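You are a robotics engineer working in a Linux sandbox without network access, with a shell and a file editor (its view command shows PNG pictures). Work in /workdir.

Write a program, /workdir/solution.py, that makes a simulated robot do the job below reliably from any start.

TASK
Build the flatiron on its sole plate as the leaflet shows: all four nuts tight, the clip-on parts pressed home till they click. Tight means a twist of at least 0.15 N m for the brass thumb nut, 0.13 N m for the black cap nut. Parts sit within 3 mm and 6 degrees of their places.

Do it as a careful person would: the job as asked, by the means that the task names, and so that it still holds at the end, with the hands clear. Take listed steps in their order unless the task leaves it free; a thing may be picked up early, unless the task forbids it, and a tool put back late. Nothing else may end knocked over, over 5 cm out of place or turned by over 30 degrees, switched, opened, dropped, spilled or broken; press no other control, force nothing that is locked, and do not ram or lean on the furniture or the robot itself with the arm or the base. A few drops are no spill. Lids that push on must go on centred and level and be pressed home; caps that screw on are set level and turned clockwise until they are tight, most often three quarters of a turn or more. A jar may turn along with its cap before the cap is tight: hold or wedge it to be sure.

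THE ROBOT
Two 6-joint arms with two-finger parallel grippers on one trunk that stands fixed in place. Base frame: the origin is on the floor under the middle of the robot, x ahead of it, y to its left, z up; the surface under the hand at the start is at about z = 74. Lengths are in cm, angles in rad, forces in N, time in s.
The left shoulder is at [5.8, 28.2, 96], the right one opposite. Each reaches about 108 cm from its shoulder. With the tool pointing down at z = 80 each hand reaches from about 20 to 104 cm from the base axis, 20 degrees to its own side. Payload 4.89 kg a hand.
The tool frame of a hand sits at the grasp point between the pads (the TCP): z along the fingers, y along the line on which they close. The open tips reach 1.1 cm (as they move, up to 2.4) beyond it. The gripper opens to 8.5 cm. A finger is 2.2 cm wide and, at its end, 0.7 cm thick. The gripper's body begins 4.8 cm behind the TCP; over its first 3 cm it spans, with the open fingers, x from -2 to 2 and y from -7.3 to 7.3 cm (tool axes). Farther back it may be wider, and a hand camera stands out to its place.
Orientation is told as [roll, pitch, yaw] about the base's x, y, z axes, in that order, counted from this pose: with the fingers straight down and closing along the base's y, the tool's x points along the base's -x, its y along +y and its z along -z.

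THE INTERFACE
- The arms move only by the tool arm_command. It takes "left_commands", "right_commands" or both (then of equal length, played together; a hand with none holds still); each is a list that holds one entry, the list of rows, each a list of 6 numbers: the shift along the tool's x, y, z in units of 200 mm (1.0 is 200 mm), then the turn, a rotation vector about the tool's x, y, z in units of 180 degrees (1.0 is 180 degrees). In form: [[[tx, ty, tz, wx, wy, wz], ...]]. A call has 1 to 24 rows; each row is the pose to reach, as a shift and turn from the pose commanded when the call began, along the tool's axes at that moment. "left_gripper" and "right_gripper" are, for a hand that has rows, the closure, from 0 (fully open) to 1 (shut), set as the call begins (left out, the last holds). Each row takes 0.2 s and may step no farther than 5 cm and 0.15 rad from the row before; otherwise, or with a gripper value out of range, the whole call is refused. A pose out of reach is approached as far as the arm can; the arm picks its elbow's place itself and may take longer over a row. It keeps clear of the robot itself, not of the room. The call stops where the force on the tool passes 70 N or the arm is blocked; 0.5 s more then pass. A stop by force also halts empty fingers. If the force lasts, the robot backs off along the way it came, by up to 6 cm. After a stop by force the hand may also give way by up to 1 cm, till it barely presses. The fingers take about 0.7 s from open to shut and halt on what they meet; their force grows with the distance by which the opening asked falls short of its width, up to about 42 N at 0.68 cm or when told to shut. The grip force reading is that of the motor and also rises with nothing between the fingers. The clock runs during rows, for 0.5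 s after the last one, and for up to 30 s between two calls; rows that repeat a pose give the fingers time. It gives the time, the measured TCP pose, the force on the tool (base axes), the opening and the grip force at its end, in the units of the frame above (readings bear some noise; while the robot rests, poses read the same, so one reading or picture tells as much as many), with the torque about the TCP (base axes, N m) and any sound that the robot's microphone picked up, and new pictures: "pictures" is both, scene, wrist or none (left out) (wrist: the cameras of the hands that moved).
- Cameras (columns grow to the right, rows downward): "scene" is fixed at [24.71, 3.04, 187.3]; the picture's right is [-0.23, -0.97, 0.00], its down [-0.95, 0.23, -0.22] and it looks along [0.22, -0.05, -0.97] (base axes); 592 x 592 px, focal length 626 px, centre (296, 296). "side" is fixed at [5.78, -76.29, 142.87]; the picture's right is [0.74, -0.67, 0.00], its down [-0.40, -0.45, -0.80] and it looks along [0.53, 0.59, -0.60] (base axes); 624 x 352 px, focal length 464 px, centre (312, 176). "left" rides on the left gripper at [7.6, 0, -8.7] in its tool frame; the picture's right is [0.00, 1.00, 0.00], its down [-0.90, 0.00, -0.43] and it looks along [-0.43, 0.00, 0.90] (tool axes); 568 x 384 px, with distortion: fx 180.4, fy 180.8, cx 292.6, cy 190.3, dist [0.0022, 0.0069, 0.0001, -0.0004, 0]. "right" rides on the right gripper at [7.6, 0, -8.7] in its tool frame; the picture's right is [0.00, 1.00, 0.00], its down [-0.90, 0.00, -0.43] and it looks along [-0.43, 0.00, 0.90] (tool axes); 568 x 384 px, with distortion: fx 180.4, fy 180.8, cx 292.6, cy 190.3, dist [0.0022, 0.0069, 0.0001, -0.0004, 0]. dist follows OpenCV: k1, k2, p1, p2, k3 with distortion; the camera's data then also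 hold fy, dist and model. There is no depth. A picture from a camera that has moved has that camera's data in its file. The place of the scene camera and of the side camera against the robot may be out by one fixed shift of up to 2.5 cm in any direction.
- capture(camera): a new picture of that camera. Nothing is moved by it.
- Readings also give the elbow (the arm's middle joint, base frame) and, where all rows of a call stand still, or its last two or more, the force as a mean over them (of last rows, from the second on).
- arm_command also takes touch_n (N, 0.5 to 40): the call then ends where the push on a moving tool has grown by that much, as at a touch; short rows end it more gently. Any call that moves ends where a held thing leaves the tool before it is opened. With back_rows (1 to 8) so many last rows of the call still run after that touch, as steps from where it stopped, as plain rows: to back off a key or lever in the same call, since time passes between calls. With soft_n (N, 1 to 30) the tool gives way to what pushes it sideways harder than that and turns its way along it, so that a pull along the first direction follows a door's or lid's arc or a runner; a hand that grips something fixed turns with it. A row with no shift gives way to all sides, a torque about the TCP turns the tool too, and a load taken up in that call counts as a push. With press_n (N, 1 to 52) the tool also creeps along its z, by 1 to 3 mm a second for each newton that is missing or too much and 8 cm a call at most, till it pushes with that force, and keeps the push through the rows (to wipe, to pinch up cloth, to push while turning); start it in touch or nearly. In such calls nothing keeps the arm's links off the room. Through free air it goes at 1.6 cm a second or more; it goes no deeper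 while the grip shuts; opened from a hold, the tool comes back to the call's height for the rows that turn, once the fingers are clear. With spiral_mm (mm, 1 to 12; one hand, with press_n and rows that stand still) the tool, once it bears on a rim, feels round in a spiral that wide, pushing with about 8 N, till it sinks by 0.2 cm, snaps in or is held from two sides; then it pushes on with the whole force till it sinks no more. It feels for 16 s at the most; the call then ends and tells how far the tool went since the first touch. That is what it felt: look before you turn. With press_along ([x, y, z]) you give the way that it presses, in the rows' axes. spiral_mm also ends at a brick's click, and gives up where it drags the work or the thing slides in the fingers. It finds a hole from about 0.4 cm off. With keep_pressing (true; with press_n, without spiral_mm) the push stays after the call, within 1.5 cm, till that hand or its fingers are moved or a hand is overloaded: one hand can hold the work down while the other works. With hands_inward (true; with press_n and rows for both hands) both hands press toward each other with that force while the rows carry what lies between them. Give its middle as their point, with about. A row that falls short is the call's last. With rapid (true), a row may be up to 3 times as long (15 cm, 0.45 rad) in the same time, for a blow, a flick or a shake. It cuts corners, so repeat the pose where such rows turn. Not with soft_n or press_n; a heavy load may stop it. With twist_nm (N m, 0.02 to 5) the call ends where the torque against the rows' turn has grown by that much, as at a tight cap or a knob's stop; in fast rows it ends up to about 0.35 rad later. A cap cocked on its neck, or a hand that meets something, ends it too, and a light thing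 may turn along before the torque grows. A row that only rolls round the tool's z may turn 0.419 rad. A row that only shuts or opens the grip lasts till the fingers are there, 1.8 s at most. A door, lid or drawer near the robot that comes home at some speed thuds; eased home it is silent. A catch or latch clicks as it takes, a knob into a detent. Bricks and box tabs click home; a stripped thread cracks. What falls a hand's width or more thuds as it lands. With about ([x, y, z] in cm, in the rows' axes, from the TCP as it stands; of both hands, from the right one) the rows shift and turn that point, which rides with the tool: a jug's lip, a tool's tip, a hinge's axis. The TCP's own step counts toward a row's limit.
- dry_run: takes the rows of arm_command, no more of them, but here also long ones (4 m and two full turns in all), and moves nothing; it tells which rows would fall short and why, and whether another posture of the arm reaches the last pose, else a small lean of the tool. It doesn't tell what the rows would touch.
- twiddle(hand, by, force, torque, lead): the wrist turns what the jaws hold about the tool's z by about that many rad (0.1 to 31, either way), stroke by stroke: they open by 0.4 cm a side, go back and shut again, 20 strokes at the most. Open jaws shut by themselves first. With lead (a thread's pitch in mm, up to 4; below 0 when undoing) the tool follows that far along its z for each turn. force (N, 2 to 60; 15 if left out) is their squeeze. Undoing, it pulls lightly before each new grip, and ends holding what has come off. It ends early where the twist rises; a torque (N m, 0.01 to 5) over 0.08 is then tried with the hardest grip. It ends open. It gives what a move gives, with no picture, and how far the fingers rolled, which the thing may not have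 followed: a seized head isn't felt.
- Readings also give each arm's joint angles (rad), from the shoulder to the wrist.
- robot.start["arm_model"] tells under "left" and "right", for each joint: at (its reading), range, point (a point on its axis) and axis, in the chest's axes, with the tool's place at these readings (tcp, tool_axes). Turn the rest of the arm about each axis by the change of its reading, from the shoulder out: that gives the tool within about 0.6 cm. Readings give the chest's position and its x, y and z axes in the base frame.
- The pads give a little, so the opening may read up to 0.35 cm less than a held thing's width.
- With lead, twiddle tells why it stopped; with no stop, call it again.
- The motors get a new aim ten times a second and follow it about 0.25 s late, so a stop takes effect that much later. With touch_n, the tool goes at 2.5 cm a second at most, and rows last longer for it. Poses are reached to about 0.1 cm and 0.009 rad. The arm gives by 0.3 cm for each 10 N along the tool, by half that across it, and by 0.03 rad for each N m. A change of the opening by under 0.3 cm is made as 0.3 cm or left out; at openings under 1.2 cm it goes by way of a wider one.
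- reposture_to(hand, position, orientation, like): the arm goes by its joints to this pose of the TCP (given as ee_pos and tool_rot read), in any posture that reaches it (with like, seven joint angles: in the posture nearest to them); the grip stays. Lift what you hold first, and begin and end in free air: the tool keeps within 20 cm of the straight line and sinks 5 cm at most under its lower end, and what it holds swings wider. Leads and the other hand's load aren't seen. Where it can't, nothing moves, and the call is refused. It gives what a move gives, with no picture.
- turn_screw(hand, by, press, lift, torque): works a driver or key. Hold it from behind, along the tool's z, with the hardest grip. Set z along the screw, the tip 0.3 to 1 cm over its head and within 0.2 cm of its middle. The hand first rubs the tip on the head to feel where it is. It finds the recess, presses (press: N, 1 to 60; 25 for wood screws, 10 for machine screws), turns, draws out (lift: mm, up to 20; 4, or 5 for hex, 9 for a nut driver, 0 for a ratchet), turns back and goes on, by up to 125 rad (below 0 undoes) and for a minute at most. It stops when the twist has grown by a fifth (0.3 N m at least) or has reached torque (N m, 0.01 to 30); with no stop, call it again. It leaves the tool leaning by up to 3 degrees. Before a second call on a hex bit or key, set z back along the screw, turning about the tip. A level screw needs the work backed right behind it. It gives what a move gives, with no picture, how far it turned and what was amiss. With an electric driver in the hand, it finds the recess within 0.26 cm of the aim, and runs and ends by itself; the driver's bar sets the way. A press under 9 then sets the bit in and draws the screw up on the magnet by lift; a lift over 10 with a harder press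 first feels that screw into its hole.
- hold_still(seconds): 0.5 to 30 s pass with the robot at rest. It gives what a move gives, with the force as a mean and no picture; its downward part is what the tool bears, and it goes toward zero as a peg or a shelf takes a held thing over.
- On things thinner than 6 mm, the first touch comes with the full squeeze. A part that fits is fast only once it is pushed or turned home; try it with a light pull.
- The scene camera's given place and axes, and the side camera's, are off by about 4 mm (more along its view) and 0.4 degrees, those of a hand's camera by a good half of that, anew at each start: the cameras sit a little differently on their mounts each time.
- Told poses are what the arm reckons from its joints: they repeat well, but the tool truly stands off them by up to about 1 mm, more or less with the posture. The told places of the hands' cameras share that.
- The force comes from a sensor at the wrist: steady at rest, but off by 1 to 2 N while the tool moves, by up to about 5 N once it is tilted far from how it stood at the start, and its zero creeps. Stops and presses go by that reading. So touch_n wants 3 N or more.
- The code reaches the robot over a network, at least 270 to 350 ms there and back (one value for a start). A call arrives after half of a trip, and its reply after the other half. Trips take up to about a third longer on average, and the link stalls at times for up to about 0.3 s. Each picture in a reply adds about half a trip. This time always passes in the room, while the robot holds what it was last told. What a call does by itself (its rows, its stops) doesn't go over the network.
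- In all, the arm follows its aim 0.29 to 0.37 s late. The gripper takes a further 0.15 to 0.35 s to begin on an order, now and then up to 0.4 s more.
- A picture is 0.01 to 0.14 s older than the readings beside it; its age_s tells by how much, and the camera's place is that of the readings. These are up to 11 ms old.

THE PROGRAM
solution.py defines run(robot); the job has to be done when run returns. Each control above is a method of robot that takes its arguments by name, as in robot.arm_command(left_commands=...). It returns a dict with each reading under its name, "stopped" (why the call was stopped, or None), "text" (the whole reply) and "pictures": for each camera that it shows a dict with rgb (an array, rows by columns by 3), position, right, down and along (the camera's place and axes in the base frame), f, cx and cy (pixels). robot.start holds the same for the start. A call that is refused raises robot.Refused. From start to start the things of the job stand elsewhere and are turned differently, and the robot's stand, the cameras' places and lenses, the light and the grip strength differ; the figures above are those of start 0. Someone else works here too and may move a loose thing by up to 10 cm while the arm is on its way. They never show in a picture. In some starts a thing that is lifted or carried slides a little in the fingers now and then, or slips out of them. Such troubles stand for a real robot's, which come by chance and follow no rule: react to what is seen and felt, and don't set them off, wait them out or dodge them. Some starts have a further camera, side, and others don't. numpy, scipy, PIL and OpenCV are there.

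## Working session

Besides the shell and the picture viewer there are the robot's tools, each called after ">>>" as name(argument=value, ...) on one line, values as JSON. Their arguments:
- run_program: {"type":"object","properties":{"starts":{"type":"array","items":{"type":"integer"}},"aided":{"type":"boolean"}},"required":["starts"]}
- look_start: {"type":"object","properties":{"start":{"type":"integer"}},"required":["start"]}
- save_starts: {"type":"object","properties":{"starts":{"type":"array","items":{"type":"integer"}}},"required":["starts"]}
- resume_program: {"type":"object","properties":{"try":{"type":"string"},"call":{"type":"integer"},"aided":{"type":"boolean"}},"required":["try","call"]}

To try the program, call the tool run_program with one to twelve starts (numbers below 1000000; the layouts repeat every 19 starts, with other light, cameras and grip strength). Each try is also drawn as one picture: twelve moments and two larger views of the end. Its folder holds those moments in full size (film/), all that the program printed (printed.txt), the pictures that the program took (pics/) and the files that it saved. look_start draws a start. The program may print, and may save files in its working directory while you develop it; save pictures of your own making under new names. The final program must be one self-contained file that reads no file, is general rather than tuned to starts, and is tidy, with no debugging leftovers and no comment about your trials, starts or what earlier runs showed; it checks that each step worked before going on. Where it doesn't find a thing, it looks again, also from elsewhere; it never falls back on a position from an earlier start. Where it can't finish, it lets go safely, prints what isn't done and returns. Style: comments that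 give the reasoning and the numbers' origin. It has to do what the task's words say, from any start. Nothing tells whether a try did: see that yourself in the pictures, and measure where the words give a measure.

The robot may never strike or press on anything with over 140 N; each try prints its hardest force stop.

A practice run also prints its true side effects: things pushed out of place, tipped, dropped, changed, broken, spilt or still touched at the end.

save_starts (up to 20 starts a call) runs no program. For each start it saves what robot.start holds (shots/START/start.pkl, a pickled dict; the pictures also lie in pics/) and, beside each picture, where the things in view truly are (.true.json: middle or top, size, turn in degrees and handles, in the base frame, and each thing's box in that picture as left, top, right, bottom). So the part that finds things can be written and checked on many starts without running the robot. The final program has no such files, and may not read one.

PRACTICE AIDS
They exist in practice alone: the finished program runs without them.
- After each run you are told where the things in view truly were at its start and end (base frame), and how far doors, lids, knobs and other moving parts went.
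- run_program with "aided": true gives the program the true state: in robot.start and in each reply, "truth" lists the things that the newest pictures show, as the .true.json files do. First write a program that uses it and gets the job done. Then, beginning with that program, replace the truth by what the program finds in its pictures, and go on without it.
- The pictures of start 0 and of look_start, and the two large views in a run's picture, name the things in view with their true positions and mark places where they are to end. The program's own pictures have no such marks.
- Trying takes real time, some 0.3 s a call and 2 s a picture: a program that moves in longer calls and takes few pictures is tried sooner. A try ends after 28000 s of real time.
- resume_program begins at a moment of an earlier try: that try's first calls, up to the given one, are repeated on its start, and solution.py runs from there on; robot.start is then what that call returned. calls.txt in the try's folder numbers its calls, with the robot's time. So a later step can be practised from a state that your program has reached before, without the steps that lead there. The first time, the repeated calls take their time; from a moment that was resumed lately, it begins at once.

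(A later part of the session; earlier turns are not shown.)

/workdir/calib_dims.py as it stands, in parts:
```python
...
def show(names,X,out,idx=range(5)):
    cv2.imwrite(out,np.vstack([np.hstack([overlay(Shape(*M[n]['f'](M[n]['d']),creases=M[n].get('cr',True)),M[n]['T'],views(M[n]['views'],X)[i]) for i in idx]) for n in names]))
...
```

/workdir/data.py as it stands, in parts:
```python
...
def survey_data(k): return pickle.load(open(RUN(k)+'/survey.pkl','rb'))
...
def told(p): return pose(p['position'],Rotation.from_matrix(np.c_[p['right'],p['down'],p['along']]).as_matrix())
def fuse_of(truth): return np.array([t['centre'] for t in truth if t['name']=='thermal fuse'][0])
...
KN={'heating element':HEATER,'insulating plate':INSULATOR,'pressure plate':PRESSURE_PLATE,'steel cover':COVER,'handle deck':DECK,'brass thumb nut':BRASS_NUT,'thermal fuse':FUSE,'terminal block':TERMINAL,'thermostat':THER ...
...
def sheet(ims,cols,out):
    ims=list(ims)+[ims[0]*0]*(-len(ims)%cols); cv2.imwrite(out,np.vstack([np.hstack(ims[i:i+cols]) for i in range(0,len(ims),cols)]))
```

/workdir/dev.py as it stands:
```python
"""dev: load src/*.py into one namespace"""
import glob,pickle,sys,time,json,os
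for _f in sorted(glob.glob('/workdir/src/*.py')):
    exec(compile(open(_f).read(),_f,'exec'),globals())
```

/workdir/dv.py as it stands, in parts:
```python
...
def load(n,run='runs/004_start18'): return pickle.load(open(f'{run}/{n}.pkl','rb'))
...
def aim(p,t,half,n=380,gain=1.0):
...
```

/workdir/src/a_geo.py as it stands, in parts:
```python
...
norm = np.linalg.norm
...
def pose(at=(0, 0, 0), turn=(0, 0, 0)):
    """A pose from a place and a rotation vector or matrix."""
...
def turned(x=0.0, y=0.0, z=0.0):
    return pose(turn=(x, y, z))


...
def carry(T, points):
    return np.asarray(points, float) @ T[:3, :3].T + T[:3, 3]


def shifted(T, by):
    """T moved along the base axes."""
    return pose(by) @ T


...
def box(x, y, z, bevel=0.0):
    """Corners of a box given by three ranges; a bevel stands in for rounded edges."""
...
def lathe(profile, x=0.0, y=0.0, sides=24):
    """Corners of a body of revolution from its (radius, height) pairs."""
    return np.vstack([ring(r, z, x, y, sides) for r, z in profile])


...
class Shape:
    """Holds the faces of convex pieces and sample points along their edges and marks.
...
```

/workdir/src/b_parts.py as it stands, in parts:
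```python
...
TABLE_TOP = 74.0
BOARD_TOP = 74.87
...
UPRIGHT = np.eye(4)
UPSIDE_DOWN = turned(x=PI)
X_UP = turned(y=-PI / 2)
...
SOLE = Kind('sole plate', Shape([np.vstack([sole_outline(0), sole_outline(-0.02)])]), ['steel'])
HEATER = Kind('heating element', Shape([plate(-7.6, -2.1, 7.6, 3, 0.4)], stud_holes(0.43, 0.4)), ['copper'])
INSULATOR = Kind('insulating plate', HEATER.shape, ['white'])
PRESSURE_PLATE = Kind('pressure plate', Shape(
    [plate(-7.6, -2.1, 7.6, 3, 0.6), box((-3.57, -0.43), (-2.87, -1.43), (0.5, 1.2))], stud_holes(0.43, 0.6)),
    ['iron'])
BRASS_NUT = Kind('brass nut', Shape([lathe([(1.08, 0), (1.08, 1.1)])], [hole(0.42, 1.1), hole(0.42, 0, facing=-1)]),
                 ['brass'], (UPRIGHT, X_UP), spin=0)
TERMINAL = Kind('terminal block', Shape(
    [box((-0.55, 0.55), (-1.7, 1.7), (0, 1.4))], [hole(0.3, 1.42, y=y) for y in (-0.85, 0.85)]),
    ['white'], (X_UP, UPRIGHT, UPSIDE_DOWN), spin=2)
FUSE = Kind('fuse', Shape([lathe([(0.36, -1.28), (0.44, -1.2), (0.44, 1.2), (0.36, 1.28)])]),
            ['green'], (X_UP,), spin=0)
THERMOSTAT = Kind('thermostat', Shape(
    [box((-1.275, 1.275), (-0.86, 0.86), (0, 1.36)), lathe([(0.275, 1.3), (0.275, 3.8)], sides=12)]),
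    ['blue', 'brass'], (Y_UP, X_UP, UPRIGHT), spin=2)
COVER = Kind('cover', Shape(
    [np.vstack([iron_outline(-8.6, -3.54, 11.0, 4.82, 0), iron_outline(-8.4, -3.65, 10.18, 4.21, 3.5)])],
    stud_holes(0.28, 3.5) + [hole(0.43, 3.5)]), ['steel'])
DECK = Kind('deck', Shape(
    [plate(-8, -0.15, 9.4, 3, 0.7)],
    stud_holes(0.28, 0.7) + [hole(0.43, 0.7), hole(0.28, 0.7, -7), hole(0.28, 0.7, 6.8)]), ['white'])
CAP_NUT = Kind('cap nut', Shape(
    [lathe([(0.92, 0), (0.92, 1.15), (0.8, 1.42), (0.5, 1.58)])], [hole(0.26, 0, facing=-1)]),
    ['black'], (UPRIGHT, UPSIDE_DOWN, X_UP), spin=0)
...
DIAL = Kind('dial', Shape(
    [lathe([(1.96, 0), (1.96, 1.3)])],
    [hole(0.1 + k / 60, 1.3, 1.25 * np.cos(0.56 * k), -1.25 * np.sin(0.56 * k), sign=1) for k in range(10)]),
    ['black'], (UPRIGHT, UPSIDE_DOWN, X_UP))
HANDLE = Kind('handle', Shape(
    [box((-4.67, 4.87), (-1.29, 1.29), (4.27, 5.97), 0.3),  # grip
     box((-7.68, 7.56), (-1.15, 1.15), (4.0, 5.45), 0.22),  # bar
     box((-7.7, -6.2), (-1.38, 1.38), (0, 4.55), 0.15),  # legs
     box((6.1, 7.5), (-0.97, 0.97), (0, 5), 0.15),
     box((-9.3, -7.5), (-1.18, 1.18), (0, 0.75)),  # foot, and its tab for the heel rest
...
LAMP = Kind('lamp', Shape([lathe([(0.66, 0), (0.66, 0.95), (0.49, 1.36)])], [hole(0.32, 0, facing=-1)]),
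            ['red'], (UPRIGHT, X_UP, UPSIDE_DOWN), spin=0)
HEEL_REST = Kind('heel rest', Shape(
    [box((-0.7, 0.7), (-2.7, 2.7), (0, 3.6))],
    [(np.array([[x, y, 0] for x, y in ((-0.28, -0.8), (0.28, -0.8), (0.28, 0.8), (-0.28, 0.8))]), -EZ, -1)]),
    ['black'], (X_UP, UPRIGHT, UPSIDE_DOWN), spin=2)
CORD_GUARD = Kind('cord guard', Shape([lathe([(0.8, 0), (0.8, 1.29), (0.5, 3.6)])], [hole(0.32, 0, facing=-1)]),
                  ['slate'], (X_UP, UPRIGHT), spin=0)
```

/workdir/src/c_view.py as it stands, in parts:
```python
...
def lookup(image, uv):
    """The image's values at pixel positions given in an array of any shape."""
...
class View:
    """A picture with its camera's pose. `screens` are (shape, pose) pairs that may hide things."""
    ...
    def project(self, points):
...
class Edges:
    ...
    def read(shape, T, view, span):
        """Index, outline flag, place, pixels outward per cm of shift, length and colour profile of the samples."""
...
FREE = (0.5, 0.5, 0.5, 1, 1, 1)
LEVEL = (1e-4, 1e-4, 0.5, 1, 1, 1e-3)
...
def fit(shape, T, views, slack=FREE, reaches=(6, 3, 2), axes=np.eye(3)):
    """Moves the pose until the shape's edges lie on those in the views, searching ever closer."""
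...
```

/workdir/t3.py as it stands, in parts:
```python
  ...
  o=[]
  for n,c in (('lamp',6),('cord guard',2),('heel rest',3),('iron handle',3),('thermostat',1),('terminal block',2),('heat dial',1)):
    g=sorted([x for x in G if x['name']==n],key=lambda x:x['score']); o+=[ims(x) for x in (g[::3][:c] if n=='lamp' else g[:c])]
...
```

View /workdir/v/a.png

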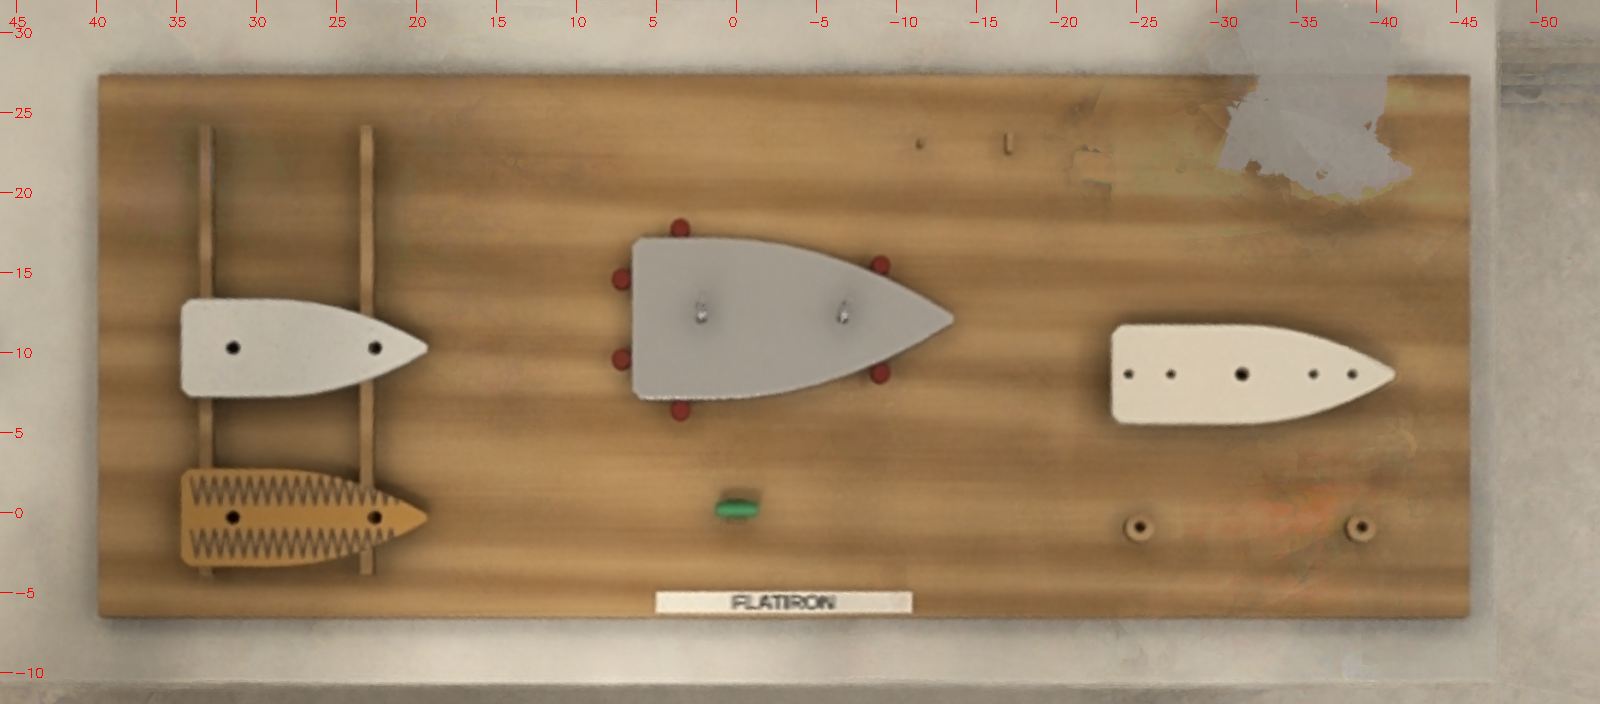

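```bash
cd /workdir; cat > t1.py <<'E'
from data import *
import dv
o=[dv.aim(dv.load(f'fuse{k}'),(50.5,-5.5,75.8),2.6,320,1.2) for k in range(5)]
o+=[dv.aim(dv.load(f'ppR{k}'),(76.9,13.5,76),5,320,1.5) for k in range(5)]
o+=[dv.aim(dv.load(f'soleR{k}'),(62.6,-3,77),6,320,1.2) for k in range(5)]
sheet(o,5,'v/a.png')
E
python t1.py
```

```text
(no output)
```

View /workdir/v/a.png

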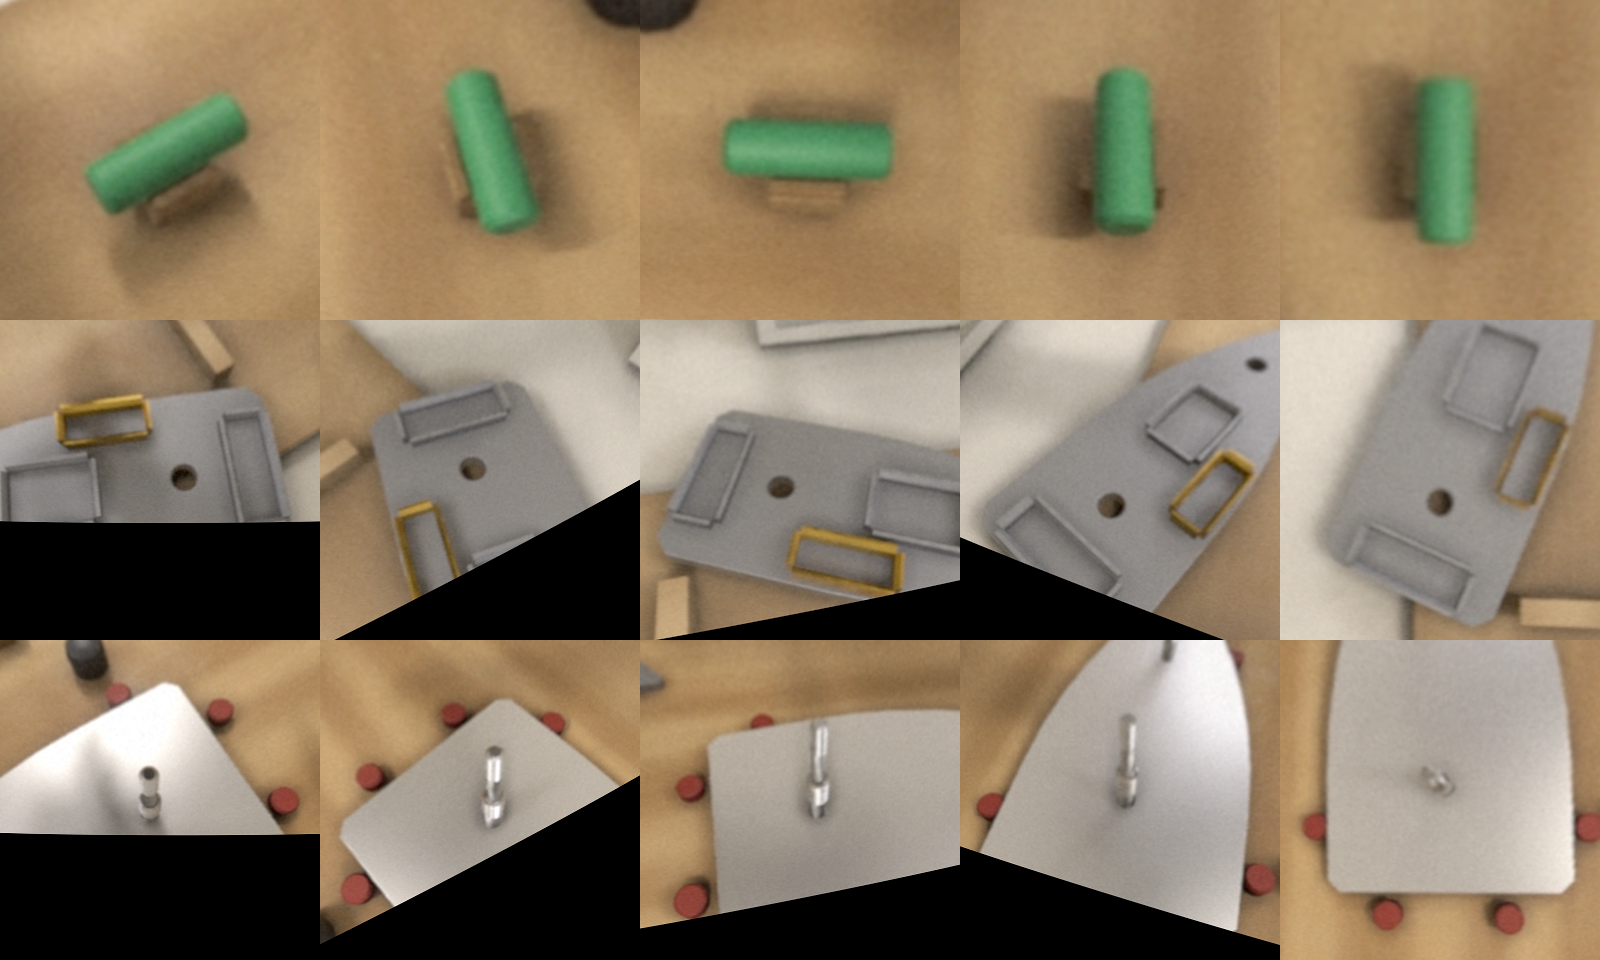

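```bash
cd /workdir; python - <<'E'
s=open('/workdir/src/d_find.py').read()
s=s.replace("""        for n, points in reversed(list(enumerate(shape.pieces))):
            cells = 4 * (carry(turn, points - shape.middle)[:, 1::-1] / step + half) + 1.5
""","""        pieces = [carry(turn, points - shape.middle) for points in shape.pieces]
        for n in np.argsort([points[:, 2].max() for points in pieces]):
            cells = 4 * (pieces[n][:, 1::-1] / step + half) + 1.5
""").replace("min(n + 1, len(kind.paints)))","min(int(n) + 1, len(kind.paints)))")
s=s.replace("""            starts.append(ground.settle(kind.shape, T))
            if stereo and gap(T, starts[-1])[1] > 0.2:
                starts.append(ground.settle(kind.shape, T, tips=()))
""","""            starts.append(ground.settle(kind.shape, T))
            if gap(T, starts[-1])[1] > 0.15:
                starts.append(ground.settle(kind.shape, T, tips=()))
""")
s=s.replace("[:6 if stereo else 2]]","[:6 if stereo else 3]]")
s+='''

def find_all(kinds, views, centre, half, ground, known):
    """One thing for each entry of kinds, as far as they show.

    Large parts go first, and clear cases before doubtful ones; what is found no longer counts for
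    the rest, so that no nut is found in the dial and no terminal block in the handle.
    """
    things, known = [], list(known)
    for large, least in itertools.product((True, False), (0.72, 0.3)):
        for kind in dict.fromkeys(kinds):
            wanted = kinds.count(kind) - sum(thing.kind is kind for thing in things)
            if kind.large == large and wanted:
                for thing in locate(kind, views, centre, half, ground, known, wanted + 3)[:wanted]:
                    if thing.score > least:
                        things.append(thing)
                        known.append(thing.screen)
    return things
'''
open('/workdir/src/d_find.py','w').write(s)
s=open('/workdir/src/c_view.py').read()
s=s.replace("'copper': ((0.05, 0.04, 0.16), (-0.3, 0, 0), (0.2, 0.035, 0.06)),","'coils': ((-0.05, 0.02, 0.08), (-0.3, 0, 0), (0.35, 0.06, 0.13)),")
s=s.replace("'brass': ((-0.3, 0.05, 0.6), (-0.75, 0.18, 0.75), (0.3, 0.08, 0.17)),","'brass': ((-0.15, 0.05, 0.58), (-0.75, 0.18, 0.75), (0.42, 0.08, 0.17)),")
s=s.replace("    'iron':","    'dotted': ((-0.5, -0.21, -0.35), (-1.05, -0.1, -0.22), (0.4, 0.05, 0.06)),\n    'iron':")
s=s.replace("""zip((1, 0.6), misfits)))
""","""zip((1, 0.6), misfits)))
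            if paint == 'coils':  # the heating element has the wood's hue, but its zigzag makes it rough
                bright = self.tones[..., 0]
                rough = cv2.blur(np.square(bright - cv2.blur(bright, (5, 5))), (5, 5))
                self.likenesses[paint] *= rough / (rough + 0.05 ** 2)
""")
open('/workdir/src/c_view.py','w').write(s)
s=open('/workdir/src/b_parts.py').read()
s=s.replace("['copper']","['coils']").replace("""    ['black'], (UPRIGHT, UPSIDE_DOWN, X_UP))""","""    ['dotted'], (UPRIGHT, UPSIDE_DOWN, X_UP))""")
i=s.index('POSTS ='); j=s.index('SOLE_ON_BOARD')
s=s[:i]+'''POSTS = [lathe([(0.65, 0), (0.65, 0.7)], x, y, 12)
         for x, y in ((7.2, 6.45), (4.05, 10.1), (-0.95, 10.1), (-4.15, 6.45), (4.9, -6.1), (-1.8, -6.05))]
SOCKETS = [lathe([(0.9, 0), (0.9, 0.75)], -11.5, y, 12) for y in (-22.25, -36.1)]
FITTINGS = Shape(
    [box((-14.3, 13.5), (y - 0.45, y + 0.45), (0, 0.93)) for y in (26.05, 36.15)]
    + [box((-4.2, -0.2), (y - 0.45, y + 0.45), (0, 0.93)) for y in (-22.2, -33.2)]
    + [box((-11.2, -9.8), (2.3, 3.6), (0, 0.85)), box((12.25, 12.75), (-14.7, -13.4), (0, 1.2))]
    + [lathe([(0.25, 0), (0.25, 0.8)], 12.5, -8.55, 6)] + SOCKETS + POSTS)
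# From afar the red posts look like the lamp, the sockets like brass nuts and the white label like the terminal block.
DECOYS = Shape(POSTS + SOCKETS + [box((-16.8, -15.4), (-8.05, 7.95), (0, 0.02))])
'''+s[j:]
open('/workdir/src/b_parts.py','w').write(s)
E
cat > t6.py <<'E'
from data import *
from multiprocessing import Pool
ORDER=[HANDLE,COVER,DECK,INSULATOR,PRESSURE_PLATE,HEATER,HEEL_REST,DIAL,THERMOSTAT,FUSE,LAMP,BRASS_NUT,BRASS_NUT,CAP_NUT,CAP_NUT,CORD_GUARD,TERMINAL]
def scene(k):
    s=survey_data(k); p=s[0]['pictures']['scene']; v=View(p,told(p)); tr=s[0]['truth']; f=fuse_of(tr)
    B=find_board(v); Bt=pose((f[0]+10.5,f[1]-2.95,BOARD_TOP))
    B=fit(BOARD,B,[v],(.005,.005,.1,1,1,2),(3,2,2)); v.camera=Bt@inv(B)@v.camera
    return v,Bt,tr
def job(k):
    t0=time.process_time(); v,B,tr=scene(k); out=[]; res=[]
    th=find_all(ORDER,[v],B[:2,3]+[2,2.5],(25,50.5),Ground(B),[(SOLE.shape,B@SOLE_ON_BOARD),(DECOYS,B)])
    for x in th:
        tt=[t for t in tr if KN[t['name']] is x.kind]; d=min([norm(x.centre[:2]-t['centre'][:2]) for t in tt] or [0]); res.append((x.kind.name,d,x.score,x.match,x.T))
        if d>.5: out.append(f'{k} {x.kind.name} off {d:.1f} at {x.centre} ({x.score:.2f},{x.match:.2f}) {[(t["centre"],t["tilt"]) for t in tt]}')
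    for K in set(ORDER):
        if sum(x.kind is K for x in th)<ORDER.count(K): out.append(f'{k} {K.name} missing')
    return out,res,time.process_time()-t0
if __name__=='__main__':
    R=Pool(2).map(job,range(19)); pickle.dump(R,open('sv.pkl','wb')); print([round(r[2],1) for r in R])
    for o,_,_ in R:
        if o: print('\n'.join(o))
    for K in dict.fromkeys(ORDER):
        g=[x for _,r,_ in R for x in r if x[0]==K.name]; q=lambda a,p=[0,15,50]: np.percentile(a,p).round(2)
        if g: print(f'{K.name:17}','d',q([x[1] for x in g],[50,90]),'score',q([x[2] for x in g]),'match',q([x[3] for x in g]))
E
python t6.py
```

```text
[8.3, 7.5, 5.4, 8.1, 6.8, 7.6, 7.5, 8.2, 6.7, 5.9, 5.5, 6.3, 7.7, 5.8, 7.6, 5.8, 8.3, 7.1, 6.0]
0 heating element off 1.1 at [44.942 27.44  76.   ] (0.58,0.25) [([45.0, 26.3, 76.0], 0)]
1 heating element off 0.9 at [44.852 27.225 76.   ] (0.58,0.28) [([45.0, 26.3, 76.0], 0)]
3 heating element off 1.0 at [59.843 17.286 76.   ] (0.55,0.23) [([60.0, 16.3, 76.0], 0)]
3 dial off 0.6 at [87.882 -3.981 75.52 ] (0.46,0.24) [([88.4, -4.2, 75.4], 27)]
3 brass nut off 15.9 at [61.25   9.568 75.941] (0.37,0.09) [([54.8, -13.8, 75.4], 0), ([56.6, -5.6, 75.4], 0)]
4 deck off 47.0 at [85.784 -0.845 75.22 ] (0.37,0.38) [([63.8, -42.4, 76.1], 0)]
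4 heating element off 5.1 at [56.506 21.219 75.674] (0.41,0.25) [([55.0, 16.3, 76.0], 0)]
6 dial off 0.6 at [47.993  0.833 75.943] (0.49,0.37) [([48.6, 0.8, 75.4], 26)]
7 heating element off 1.2 at [55.298 22.474 76.   ] (0.49,0.29) [([55.0, 21.3, 76.0], 0)]
7 dial off 0.8 at [47.844 -7.178 75.943] (0.40,0.39) [([48.6, -7.2, 75.4], 27)]
8 heating element off 5.2 at [51.559 26.214 75.674] (0.40,0.21) [([50.0, 21.3, 76.0], 0)]
9 heating element off 0.9 at [50.336 35.44  76.   ] (0.59,0.24) [([50.0, 36.3, 76.0], 0)]
11 cord guard off 0.9 at [68.182 20.274 76.67 ] (0.56,0.19) [([69.1, 20.1, 75.2], 115)]
12 dial off 56.3 at [ 31.86  -17.716  75.943] (0.47,0.35) [([68.9, 24.7, 75.3], 20)]
12 lamp missing
14 terminal block off 1.4 at [ 51.189 -10.352  75.42 ] (0.45,0.29) [([50.1, -9.4, 75.4], 90)]
15 heating element off 5.0 at [51.607 21.032 75.809] (0.34,0.26) [([50.0, 16.3, 76.0], 0)]
16 cap nut off 0.5 at [ 73.6   -21.211  76.86 ] (0.64,0.49) [([74.1, -21.4, 75.7], 0), ([51.8, 11.3, 75.7], 0)]
18 heating element off 1.3 at [50.417 20.076 75.845] (0.62,0.25) [([50.0, 21.3, 76.0], 0)]
handle            d [0.13 0.21] score [0.59 0.66 0.74] match [0.38 0.46 0.52]
cover             d [0.06 0.11] score [0.47 0.52 0.63] match [0.41 0.44 0.52]
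deck              d [0.13 0.26] score [0.37 1.08 1.13] match [0.38 0.75 0.8 ]
insulating plate  d [0.1  0.15] score [1.05 1.08 1.12] match [0.63 0.71 0.74]
pressure plate    d [0.09 0.3 ] score [0.59 0.79 0.85] match [0.4  0.58 0.61]
heating element   d [0.16 5.03] score [0.34 0.47 1.02] match [0.21 0.23 0.25]
heel rest         d [0.09 0.18] score [0.52 0.7  0.83] match [0.55 0.61 0.69]
dial              d [0.1  0.64] score [0.4  0.48 1.06] match [0.24 0.37 0.45]
thermostat        d [0.13 0.19] score [0.71 0.75 0.83] match [0.41 0.44 0.46]
fuse              d [0.1  0.17] score [0.81 0.83 0.85] match [0.45 0.48 0.53]
lamp              d [0. 0.] score [0.72 0.77 0.83] match [0.18 0.39 0.4 ]
brass nut         d [0.11 0.22] score [0.37 0.91 1.03] match [0.09 0.42 0.45]
cap nut           d [0.11 0.17] score [0.61 0.74 0.8 ] match [0.17 0.42 0.47]
cord guard        d [0.11 0.2 ] score [0.56 0.71 0.79] match [0.19 0.47 0.51]
terminal block    d [0.1  0.21] score [0.45 0.76 0.92] match [0.29 0.42 0.55]
```

```bash
cd /workdir; python - <<'E'
s=open('/workdir/src/c_view.py').read()
i=s.index("            if paint == 'coils'"); j=s.index("        return functools.reduce(np.maximum, (self.likenesses")
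s=s[:i]+"""            if paint == 'coils':  # the heating element has the wood's hue, so its zigzag has to tell
                self.likenesses[paint] *= self.ruled()
"""+s[j:]
s=s.replace('''    def likeness(self''','''    def ruled(self):
        """A picture of how closely each place is covered with thin dark lines, from 0 to 1."""
        lines = cv2.morphologyEx(cv2.blur(self.tones[..., 0], (2, 2)), cv2.MORPH_BLACKHAT, np.ones((7, 7)))
        lines = np.square(cv2.blur(np.minimum(lines, 0.2), (5, 5)))
        return lines / (lines + 0.04 ** 2)

    def behind(self, screens):
        """The same picture with more screens."""
        view = copy.copy(self)
        view.screens = self.screens + list(screens)
        return view

    def likeness(self''')
open('/workdir/src/c_view.py','w').write(s)
s=open('/workdir/src/a_geo.py').read()
s=s.replace("import functools\n","import copy\nimport functools\n")
open('/workdir/src/a_geo.py','w').write(s)
s=open('/workdir/src/b_parts.py').read()
s=s.replace("DECOYS = Shape(POSTS + SOCKETS + [box((-16.8, -15.4), (-8.05, 7.95), (0, 0.02))])","DECOYS = {LAMP: Shape(POSTS), BRASS_NUT: Shape(SOCKETS), TERMINAL: Shape([box((-16.8, -15.4), (-8.05, 7.95), (0, 0.02))])}")
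s+='''
# The leaflet is an A3 sheet that leans back by 27 degrees; its origin is in the middle of its foot.
LEAFLET = Shape([np.array([(x, y, z) for x, z in ((0, 0), (13.5, 26.5), (15, 0)) for y in (-21.5, 21.5)])])
'''
open('/workdir/src/b_parts.py','w').write(s)
s=open('/workdir/src/d_find.py').read()
s=s.replace("""    slack = FREE if stereo""","""    tall = [(shape, T) for shape, T in known if 5 < shape.radius < 12 and norm(T[:2, 3] - place) < 18]
    views = [view.behind(tall) for view in views]
    slack = FREE if stereo""")
s=s.replace("""    if stereo:
        others = sorted(twins(kind, thing.T), key=lambda T: -agreement(kind, T, views))[:3]
        thing = best_of([thing.T] + others, (3, 2))
    return thing
""","""    others = sorted(twins(kind, thing.T), key=lambda T: -agreement(kind, T, views))[:3]
    return best_of([thing.T] + others, (3, 2))
""")
s=s.replace("""    places = likely_places(kind, views, centre, half, known, count)
""","""    if kind in DECOYS and len(views) == 1:
        known = known + [(DECOYS[kind], ground.board)]
    places = likely_places(kind, views, centre, half, known, count)
""")
i=s.index('def find_board'); j=s.index('def find_all')
s=s[:i]+'''def find_rectangle(view, image, z, depth, width, first_x=10):
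    """The pose of the level rectangle of that size over which an image is brightest against its rim, or None."""
    cells = np.stack(np.meshgrid(np.arange(first_x, 125.0), np.arange(-80, 80.0), z, indexing='ij'), -1)[:, :, 0]
    chart = lookup(np.pad(image[1:-1, 1:-1], 1), view.project(cells))
    best, found = 0.15, None
    for yaw in np.arange(-0.3, 0.31, 0.025):
        x, y = np.abs(np.mgrid[-52:53, -52:53].transpose(1, 2, 0) @ turned(z=yaw)[:2, :2]).transpose(2, 0, 1)
        out = np.maximum(x - depth / 2, y - width / 2)
        inside, rim = np.float32((out < 0) & (out > -3)), np.float32((out > 0) & (out < 3))
        match = cv2.filter2D(chart, -1, inside / inside.sum() - rim / rim.sum(), borderType=cv2.BORDER_CONSTANT)
        if match.max() > best:
            best, found = match.max(), pose(cells[np.unravel_index(match.argmax(), match.shape)], (0, 0, yaw))
    return found


def find_board(view):
    T = find_rectangle(view, view.likeness('wood'), BOARD_TOP, 34, 86)
    return None if T is None else fit(BOARD, T, [view], LEVEL, (8, 5, 3, 2))


def find_leaflet(view, board):
    """The leaflet is the printed patch behind the board; its print begins 1 cm above its foot.

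    If it does not show, it is taken to stand as close as it can.
    """
    T = find_rectangle(view, view.ruled(), TABLE_TOP, 12, 41, board[0, 3] + 18)
    return shifted(board, (20, 0, TABLE_TOP - BOARD_TOP)) if T is None else T @ pose((-7, 0, 0))


'''+s[j:]
open('/workdir/src/d_find.py','w').write(s)
s=open('/workdir/t6.py').read()
s=s.replace("(DECOYS,B)])","(LEAFLET,find_leaflet(v,B))])")
open('/workdir/t6.py','w').write(s)
E
cat > t1.py <<'E'
from t6 import *
o=[]
for k in range(19):
    v,B,tr=scene(k); L=find_leaflet(v,B); im=np.uint8(v.rgb[...,::-1]).copy()
    P=v.project(carry(L,[(0,-21.5,0),(0,21.5,0),(13.5,21.5,26.5),(13.5,-21.5,26.5)])); cv2.polylines(im,[np.int32(P)],True,(0,0,255))
    c=np.int32(P.mean(0)); o.append(cv2.getRectSubPix(im,(320,240),tuple(map(float,c))))
o.append(cv2.cvtColor(cv2.getRectSubPix(np.uint8(v.ruled()*255),(320,240),tuple(map(float,c+[-80,60]))),cv2.COLOR_GRAY2BGR))
sheet(o,5,'v/a.png')
E
python t6.py; python t1.py
```

```text
[8.4, 7.8, 6.1, 8.5, 6.8, 8.3, 8.0, 8.4, 7.5, 6.4, 6.3, 7.2, 9.6, 6.2, 7.6, 6.4, 8.9, 6.3, 6.3]
0 heating element off 5.7 at [46.614 31.774 75.773] (0.34,0.24) [([45.0, 26.3, 76.0], 0)]
1 heating element missing
2 heating element off 1.0 at [39.922 17.342 76.   ] (0.59,0.24) [([40.0, 16.3, 76.0], 0)]
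3 heating element off 5.7 at [61.599 21.723 75.81 ] (0.31,0.27) [([60.0, 16.3, 76.0], 0)]
4 deck off 46.1 at [85.883 -1.882 75.22 ] (0.37,0.39) [([63.8, -42.4, 76.1], 0)]
4 heating element off 5.2 at [56.543 21.256 75.703] (0.41,0.26) [([55.0, 16.3, 76.0], 0)]
5 heating element off 5.7 at [51.693 31.794 75.81 ] (0.31,0.27) [([50.0, 26.3, 76.0], 0)]
6 heating element off 1.1 at [55.174 27.367 76.   ] (0.51,0.24) [([55.0, 26.3, 76.0], 0)]
7 heating element off 5.1 at [56.522 26.16  75.703] (0.37,0.27) [([55.0, 21.3, 76.0], 0)]
8 heating element off 69.5 at [ 74.945 -43.556  75.07 ] (0.50,0.21) [([50.0, 21.3, 76.0], 0)]
9 heating element missing
10 heating element missing
11 heating element off 2.2 at [40.096 33.485 76.   ] (0.34,0.20) [([40.0, 31.3, 76.0], 0)]
11 cord guard off 0.9 at [68.183 20.277 76.67 ] (0.56,0.19) [([69.1, 20.1, 75.2], 115)]
12 heating element off 1.4 at [38.618 31.242 75.839] (0.30,0.21) [([40.0, 31.3, 76.0], 0)]
12 dial off 55.8 at [ 31.741 -16.861  75.943] (0.36,0.35) [([68.9, 24.7, 75.3], 20)]
13 heating element off 69.5 at [ 74.953 -38.595  75.07 ] (0.47,0.22) [([50.0, 26.3, 76.0], 0)]
14 heating element off 5.8 at [56.534 26.846 75.773] (0.35,0.26) [([55.0, 21.3, 76.0], 0)]
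14 terminal block off 1.5 at [ 51.201 -10.347  75.42 ] (0.56,0.29) [([50.1, -9.4, 75.4], 90)]
15 heating element off 69.6 at [ 74.996 -48.684  75.07 ] (0.42,0.23) [([50.0, 16.3, 76.0], 0)]
16 cap nut off 0.7 at [ 73.448 -21.166  76.86 ] (0.69,0.49) [([74.1, -21.4, 75.7], 0), ([51.8, 11.3, 75.7], 0)]
16 heating element missing
17 heating element missing
18 heating element off 5.2 at [51.541 26.22  75.703] (0.38,0.27) [([50.0, 21.3, 76.0], 0)]
handle            d [0.12 0.21] score [0.59 0.66 0.74] match [0.38 0.47 0.52]
cover             d [0.06 0.12] score [0.47 0.52 0.63] match [0.41 0.44 0.53]
deck              d [0.13 0.24] score [0.37 1.08 1.13] match [0.39 0.75 0.8 ]
insulating plate  d [0.11 0.15] score [1.05 1.08 1.11] match [0.63 0.71 0.74]
pressure plate    d [0.1  0.27] score [0.71 0.76 0.86] match [0.4  0.59 0.61]
heating element   d [ 5.42 69.52] score [0.3  0.31 0.38] match [0.2  0.21 0.24]
heel rest         d [0.09 0.17] score [0.54 0.7  0.84] match [0.55 0.61 0.69]
dial              d [0.09 0.31] score [0.36 0.86 1.3 ] match [0.24 0.36 0.44]
thermostat        d [0.13 0.18] score [0.71 0.76 0.83] match [0.41 0.44 0.45]
fuse              d [0.1  0.17] score [0.81 0.83 0.85] match [0.45 0.48 0.53]
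lamp              d [0. 0.] score [0.72 0.78 0.83] match [0.34 0.39 0.43]
brass nut         d [0.11 0.19] score [0.76 0.93 1.03] match [0.3  0.42 0.46]
cap nut           d [0.11 0.17] score [0.61 0.75 0.79] match [0.36 0.42 0.47]
cord guard        d [0.11 0.2 ] score [0.56 0.72 0.79] match [0.19 0.47 0.51]
terminal block    d [0.1  0.21] score [0.56 0.76 0.92] match [0.29 0.42 0.55]
```

View /workdir/v/a.png

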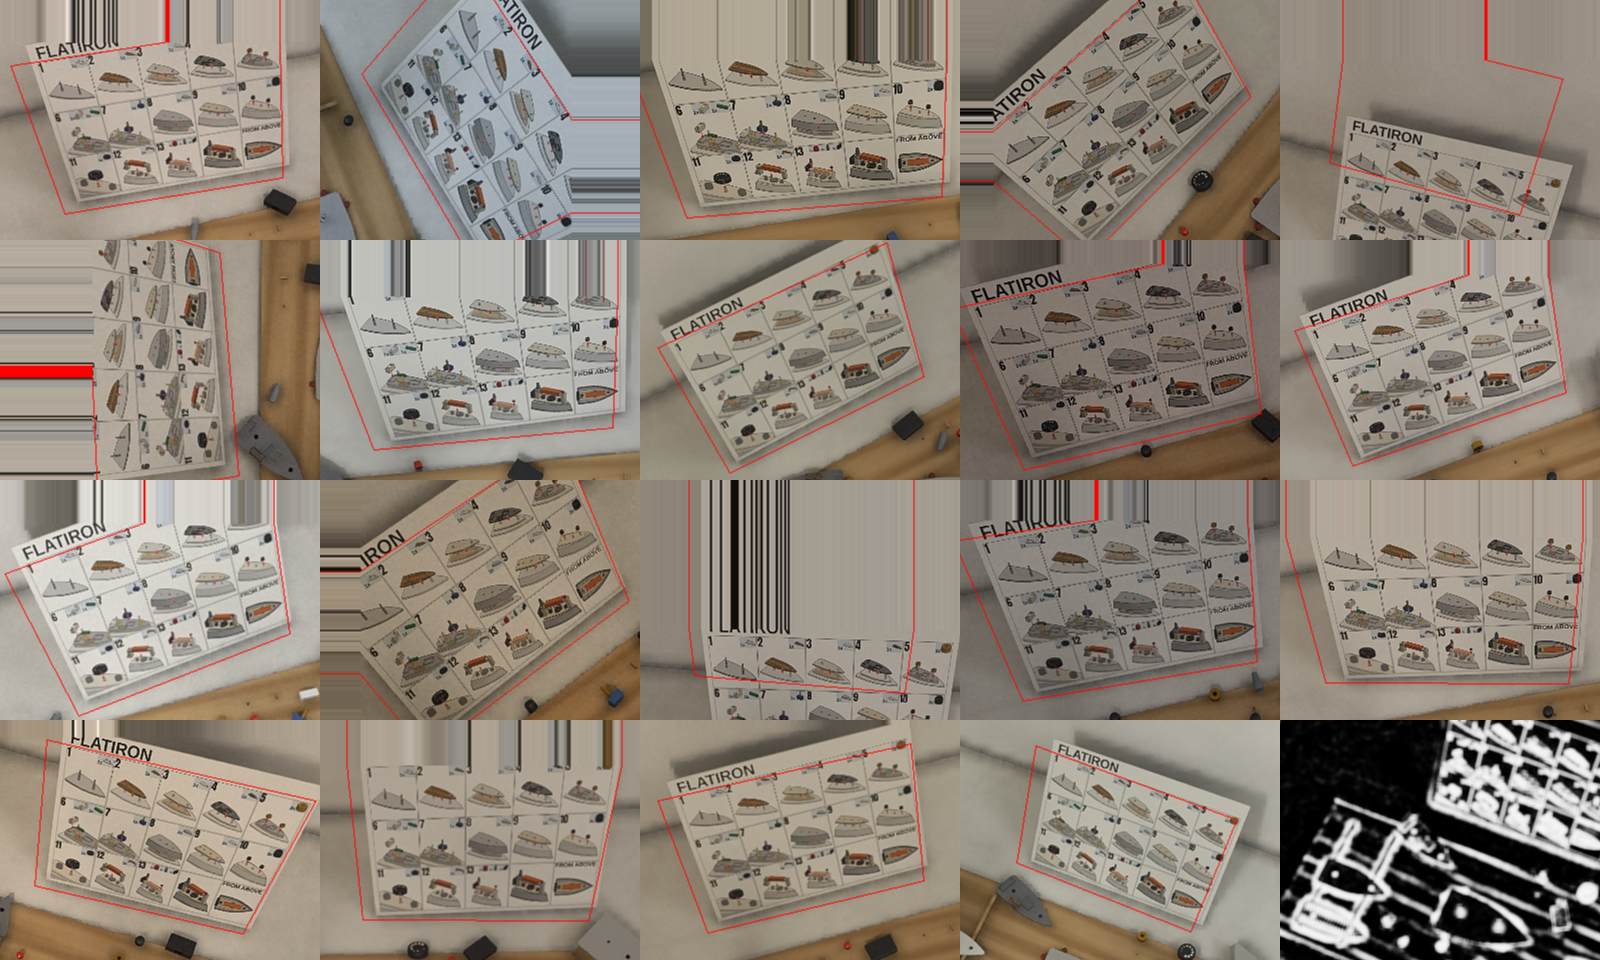

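```bash
cd /workdir; python - <<'E'
s=open('/workdir/src/c_view.py').read()
i=s.index("            if paint == 'coils'"); j=s.index("        return functools.reduce(np.maximum, (self.likenesses")
s=s[:i]+s[j:]
i=s.index("    def ruled"); j=s.index("    def behind")
s=s[:i]+s[j:]
s=s.replace("'coils': ((-0.05, 0.02, 0.08), (-0.3, 0, 0), (0.35, 0.06, 0.13)),","'copper': ((0.0, 0.045, 0.16), (-0.3, 0.03, 0.12), (0.3, 0.03, 0.055)),")
open('/workdir/src/c_view.py','w').write(s)
s=open('/workdir/src/b_parts.py').read()
s=s.replace("['coils']","['copper']")
open('/workdir/src/b_parts.py','w').write(s)
s=open('/workdir/src/d_find.py').read()
s=s.replace("def find_rectangle(view, image, z, depth, width, first_x=10):","def find_rectangle(view, image, z, depth, width, x_range=(10, 125)):")
s=s.replace("np.arange(first_x, 125.0)","np.arange(10, 125.0)")
s=s.replace("""borderType=cv2.BORDER_CONSTANT)
""","""borderType=cv2.BORDER_CONSTANT)
        match *= (cells[..., 0] > x_range[0]) & (cells[..., 0] < x_range[1])
""")
i=s.index('def find_leaflet'); j=s.index('def find_all')
s=s[:i]+'''def find_leaflet(view, board):
    """The leaflet is the patch of thin dark lines behind the board. Unseen, it is taken to stand close by."""
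    lines = cv2.morphologyEx(view.tones[..., 0].copy(), cv2.MORPH_BLACKHAT, np.ones((5, 5)))
    print_ = np.minimum(cv2.blur(lines, (3, 3)) / 0.1, 1)
    T = find_rectangle(view, print_, TABLE_TOP, 12, 41, board[0, 3] + np.array([24, 39]))
    return shifted(board, (20, 0, TABLE_TOP - BOARD_TOP)) if T is None else T @ pose((-6, 0, 0))


'''+s[j:]
open('/workdir/src/d_find.py','w').write(s)
E
sed -i 's/^o.append(cv2.cvtColor.*$//; s/c=np.int32(P.mean(0))/c=np.int32(P[:2].mean(0))/; s/(320,240)/(320,160)/' t1.py; python t6.py; python t1.py
```

```text
[8.3, 7.9, 6.3, 8.4, 7.1, 8.7, 8.4, 8.8, 7.6, 6.6, 6.5, 7.4, 9.8, 6.6, 8.1, 6.7, 9.3, 6.7, 6.5]
4 deck off 47.9 at [86.     0.066 75.22 ] (0.41,0.52) [([63.8, -42.4, 76.1], 0)]
4 heating element missing
8 heating element off 3.9 at [48.529 24.891 76.   ] (0.30,0.16) [([50.0, 21.3, 76.0], 0)]
11 cord guard off 0.9 at [68.183 20.277 76.67 ] (0.56,0.19) [([69.1, 20.1, 75.2], 115)]
11 heating element missing
12 dial off 55.8 at [ 31.741 -16.861  75.943] (0.36,0.35) [([68.9, 24.7, 75.3], 20)]
14 terminal block off 1.5 at [ 51.201 -10.347  75.42 ] (0.56,0.29) [([50.1, -9.4, 75.4], 90)]
15 heating element missing
16 cap nut off 0.7 at [ 73.448 -21.166  76.86 ] (0.69,0.49) [([74.1, -21.4, 75.7], 0), ([51.8, 11.3, 75.7], 0)]
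handle            d [0.12 0.21] score [0.59 0.66 0.74] match [0.38 0.47 0.52]
cover             d [0.06 0.12] score [0.47 0.52 0.63] match [0.41 0.44 0.52]
deck              d [0.13 0.24] score [0.41 1.08 1.13] match [0.52 0.75 0.8 ]
insulating plate  d [0.11 0.15] score [1.05 1.08 1.11] match [0.63 0.71 0.74]
pressure plate    d [0.1  0.27] score [0.71 0.76 0.86] match [0.4  0.58 0.61]
heating element   d [0.12 0.17] score [0.3  0.95 0.98] match [0.13 0.16 0.17]
heel rest         d [0.09 0.17] score [0.54 0.7  0.84] match [0.55 0.61 0.69]
dial              d [0.09 0.31] score [0.36 0.86 1.3 ] match [0.24 0.36 0.44]
thermostat        d [0.13 0.18] score [0.71 0.76 0.83] match [0.41 0.44 0.45]
fuse              d [0.1  0.17] score [0.81 0.83 0.85] match [0.45 0.48 0.53]
lamp              d [0. 0.] score [0.72 0.78 0.83] match [0.34 0.39 0.43]
brass nut         d [0.11 0.19] score [0.76 0.93 1.03] match [0.3  0.42 0.46]
cap nut           d [0.11 0.17] score [0.61 0.75 0.79] match [0.25 0.42 0.47]
cord guard        d [0.11 0.2 ] score [0.56 0.72 0.79] match [0.19 0.47 0.51]
terminal block    d [0.1  0.21] score [0.56 0.76 0.92] match [0.29 0.42 0.55]
```

View /workdir/v/a.png

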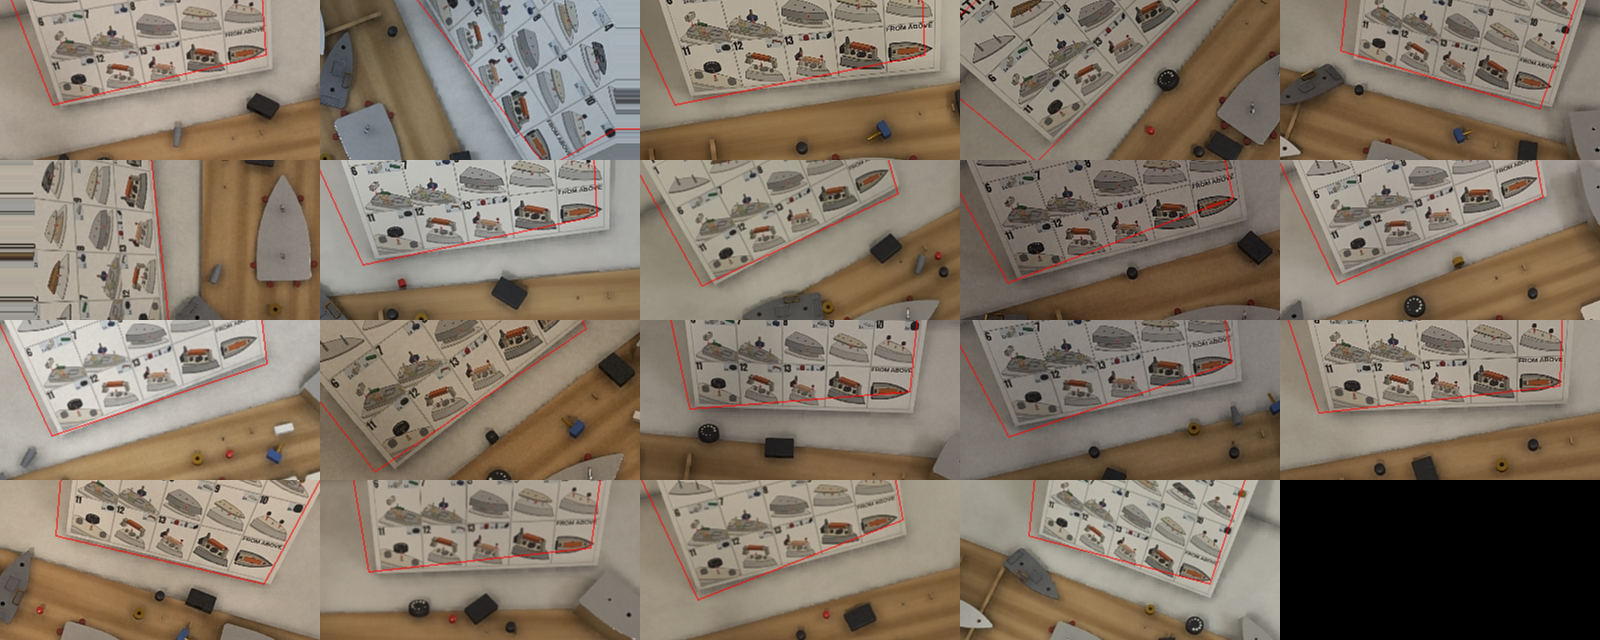

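```bash
cd /workdir; python - <<'E'
s=open('/workdir/src/d_find.py').read()
s=s.replace("""    print_ = np.minimum(cv2.blur(lines, (3, 3)) / 0.1, 1)
    T = find_rectangle(view, print_,""","""    printed = cv2.morphologyEx(np.minimum(lines / 0.15, 1) ** 2, cv2.MORPH_CLOSE, np.ones((19, 19)))
    T = find_rectangle(view, printed,""").replace("T @ pose((-6, 0, 0))","T @ pose((-6.7, 0, 0))")
open('/workdir/src/d_find.py','w').write(s)
E
python t1.py; cat > t7.py <<'E'
from t6 import *
o=[]
for k in (4,8,11,15,6,12):
    v,B,tr=scene(k); c=v.project(np.array([t['centre'] for t in tr if t['name']==('heat dial' if k==12 else 'heating element')][0]))
    cut=lambda im:cv2.resize(cv2.getRectSubPix(np.uint8(np.clip(im,0,255)),(100,70) ,tuple(map(float,c))),None,fx=4,fy=4,interpolation=cv2.INTER_NEAREST)
    g=lambda a:cut(np.dstack([a*255]*3)); b=v.tones[...,0].copy()
    l=cv2.morphologyEx(b,cv2.MORPH_BLACKHAT,np.ones((5,5))); h=cv2.morphologyEx(b,cv2.MORPH_TOPHAT,np.ones((5,5)))
    o+=[cut(v.rgb[...,::-1]*1.3),g(v.likeness('dotted' if k==12 else 'copper')),g(l*4),g(np.minimum(cv2.blur(l,(5,5)),cv2.blur(h,(5,5)))*10)]
sheet(o,4,'v/b.png'); a=cv2.imread('v/a.png'); b=cv2.imread('v/b.png'); cv2.imwrite('v/a.png',cv2.resize(np.vstack([a,b]),None,fx=.7,fy=.7,interpolation=cv2.INTER_AREA))
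E
python t7.py
```

```text
(no output)
```

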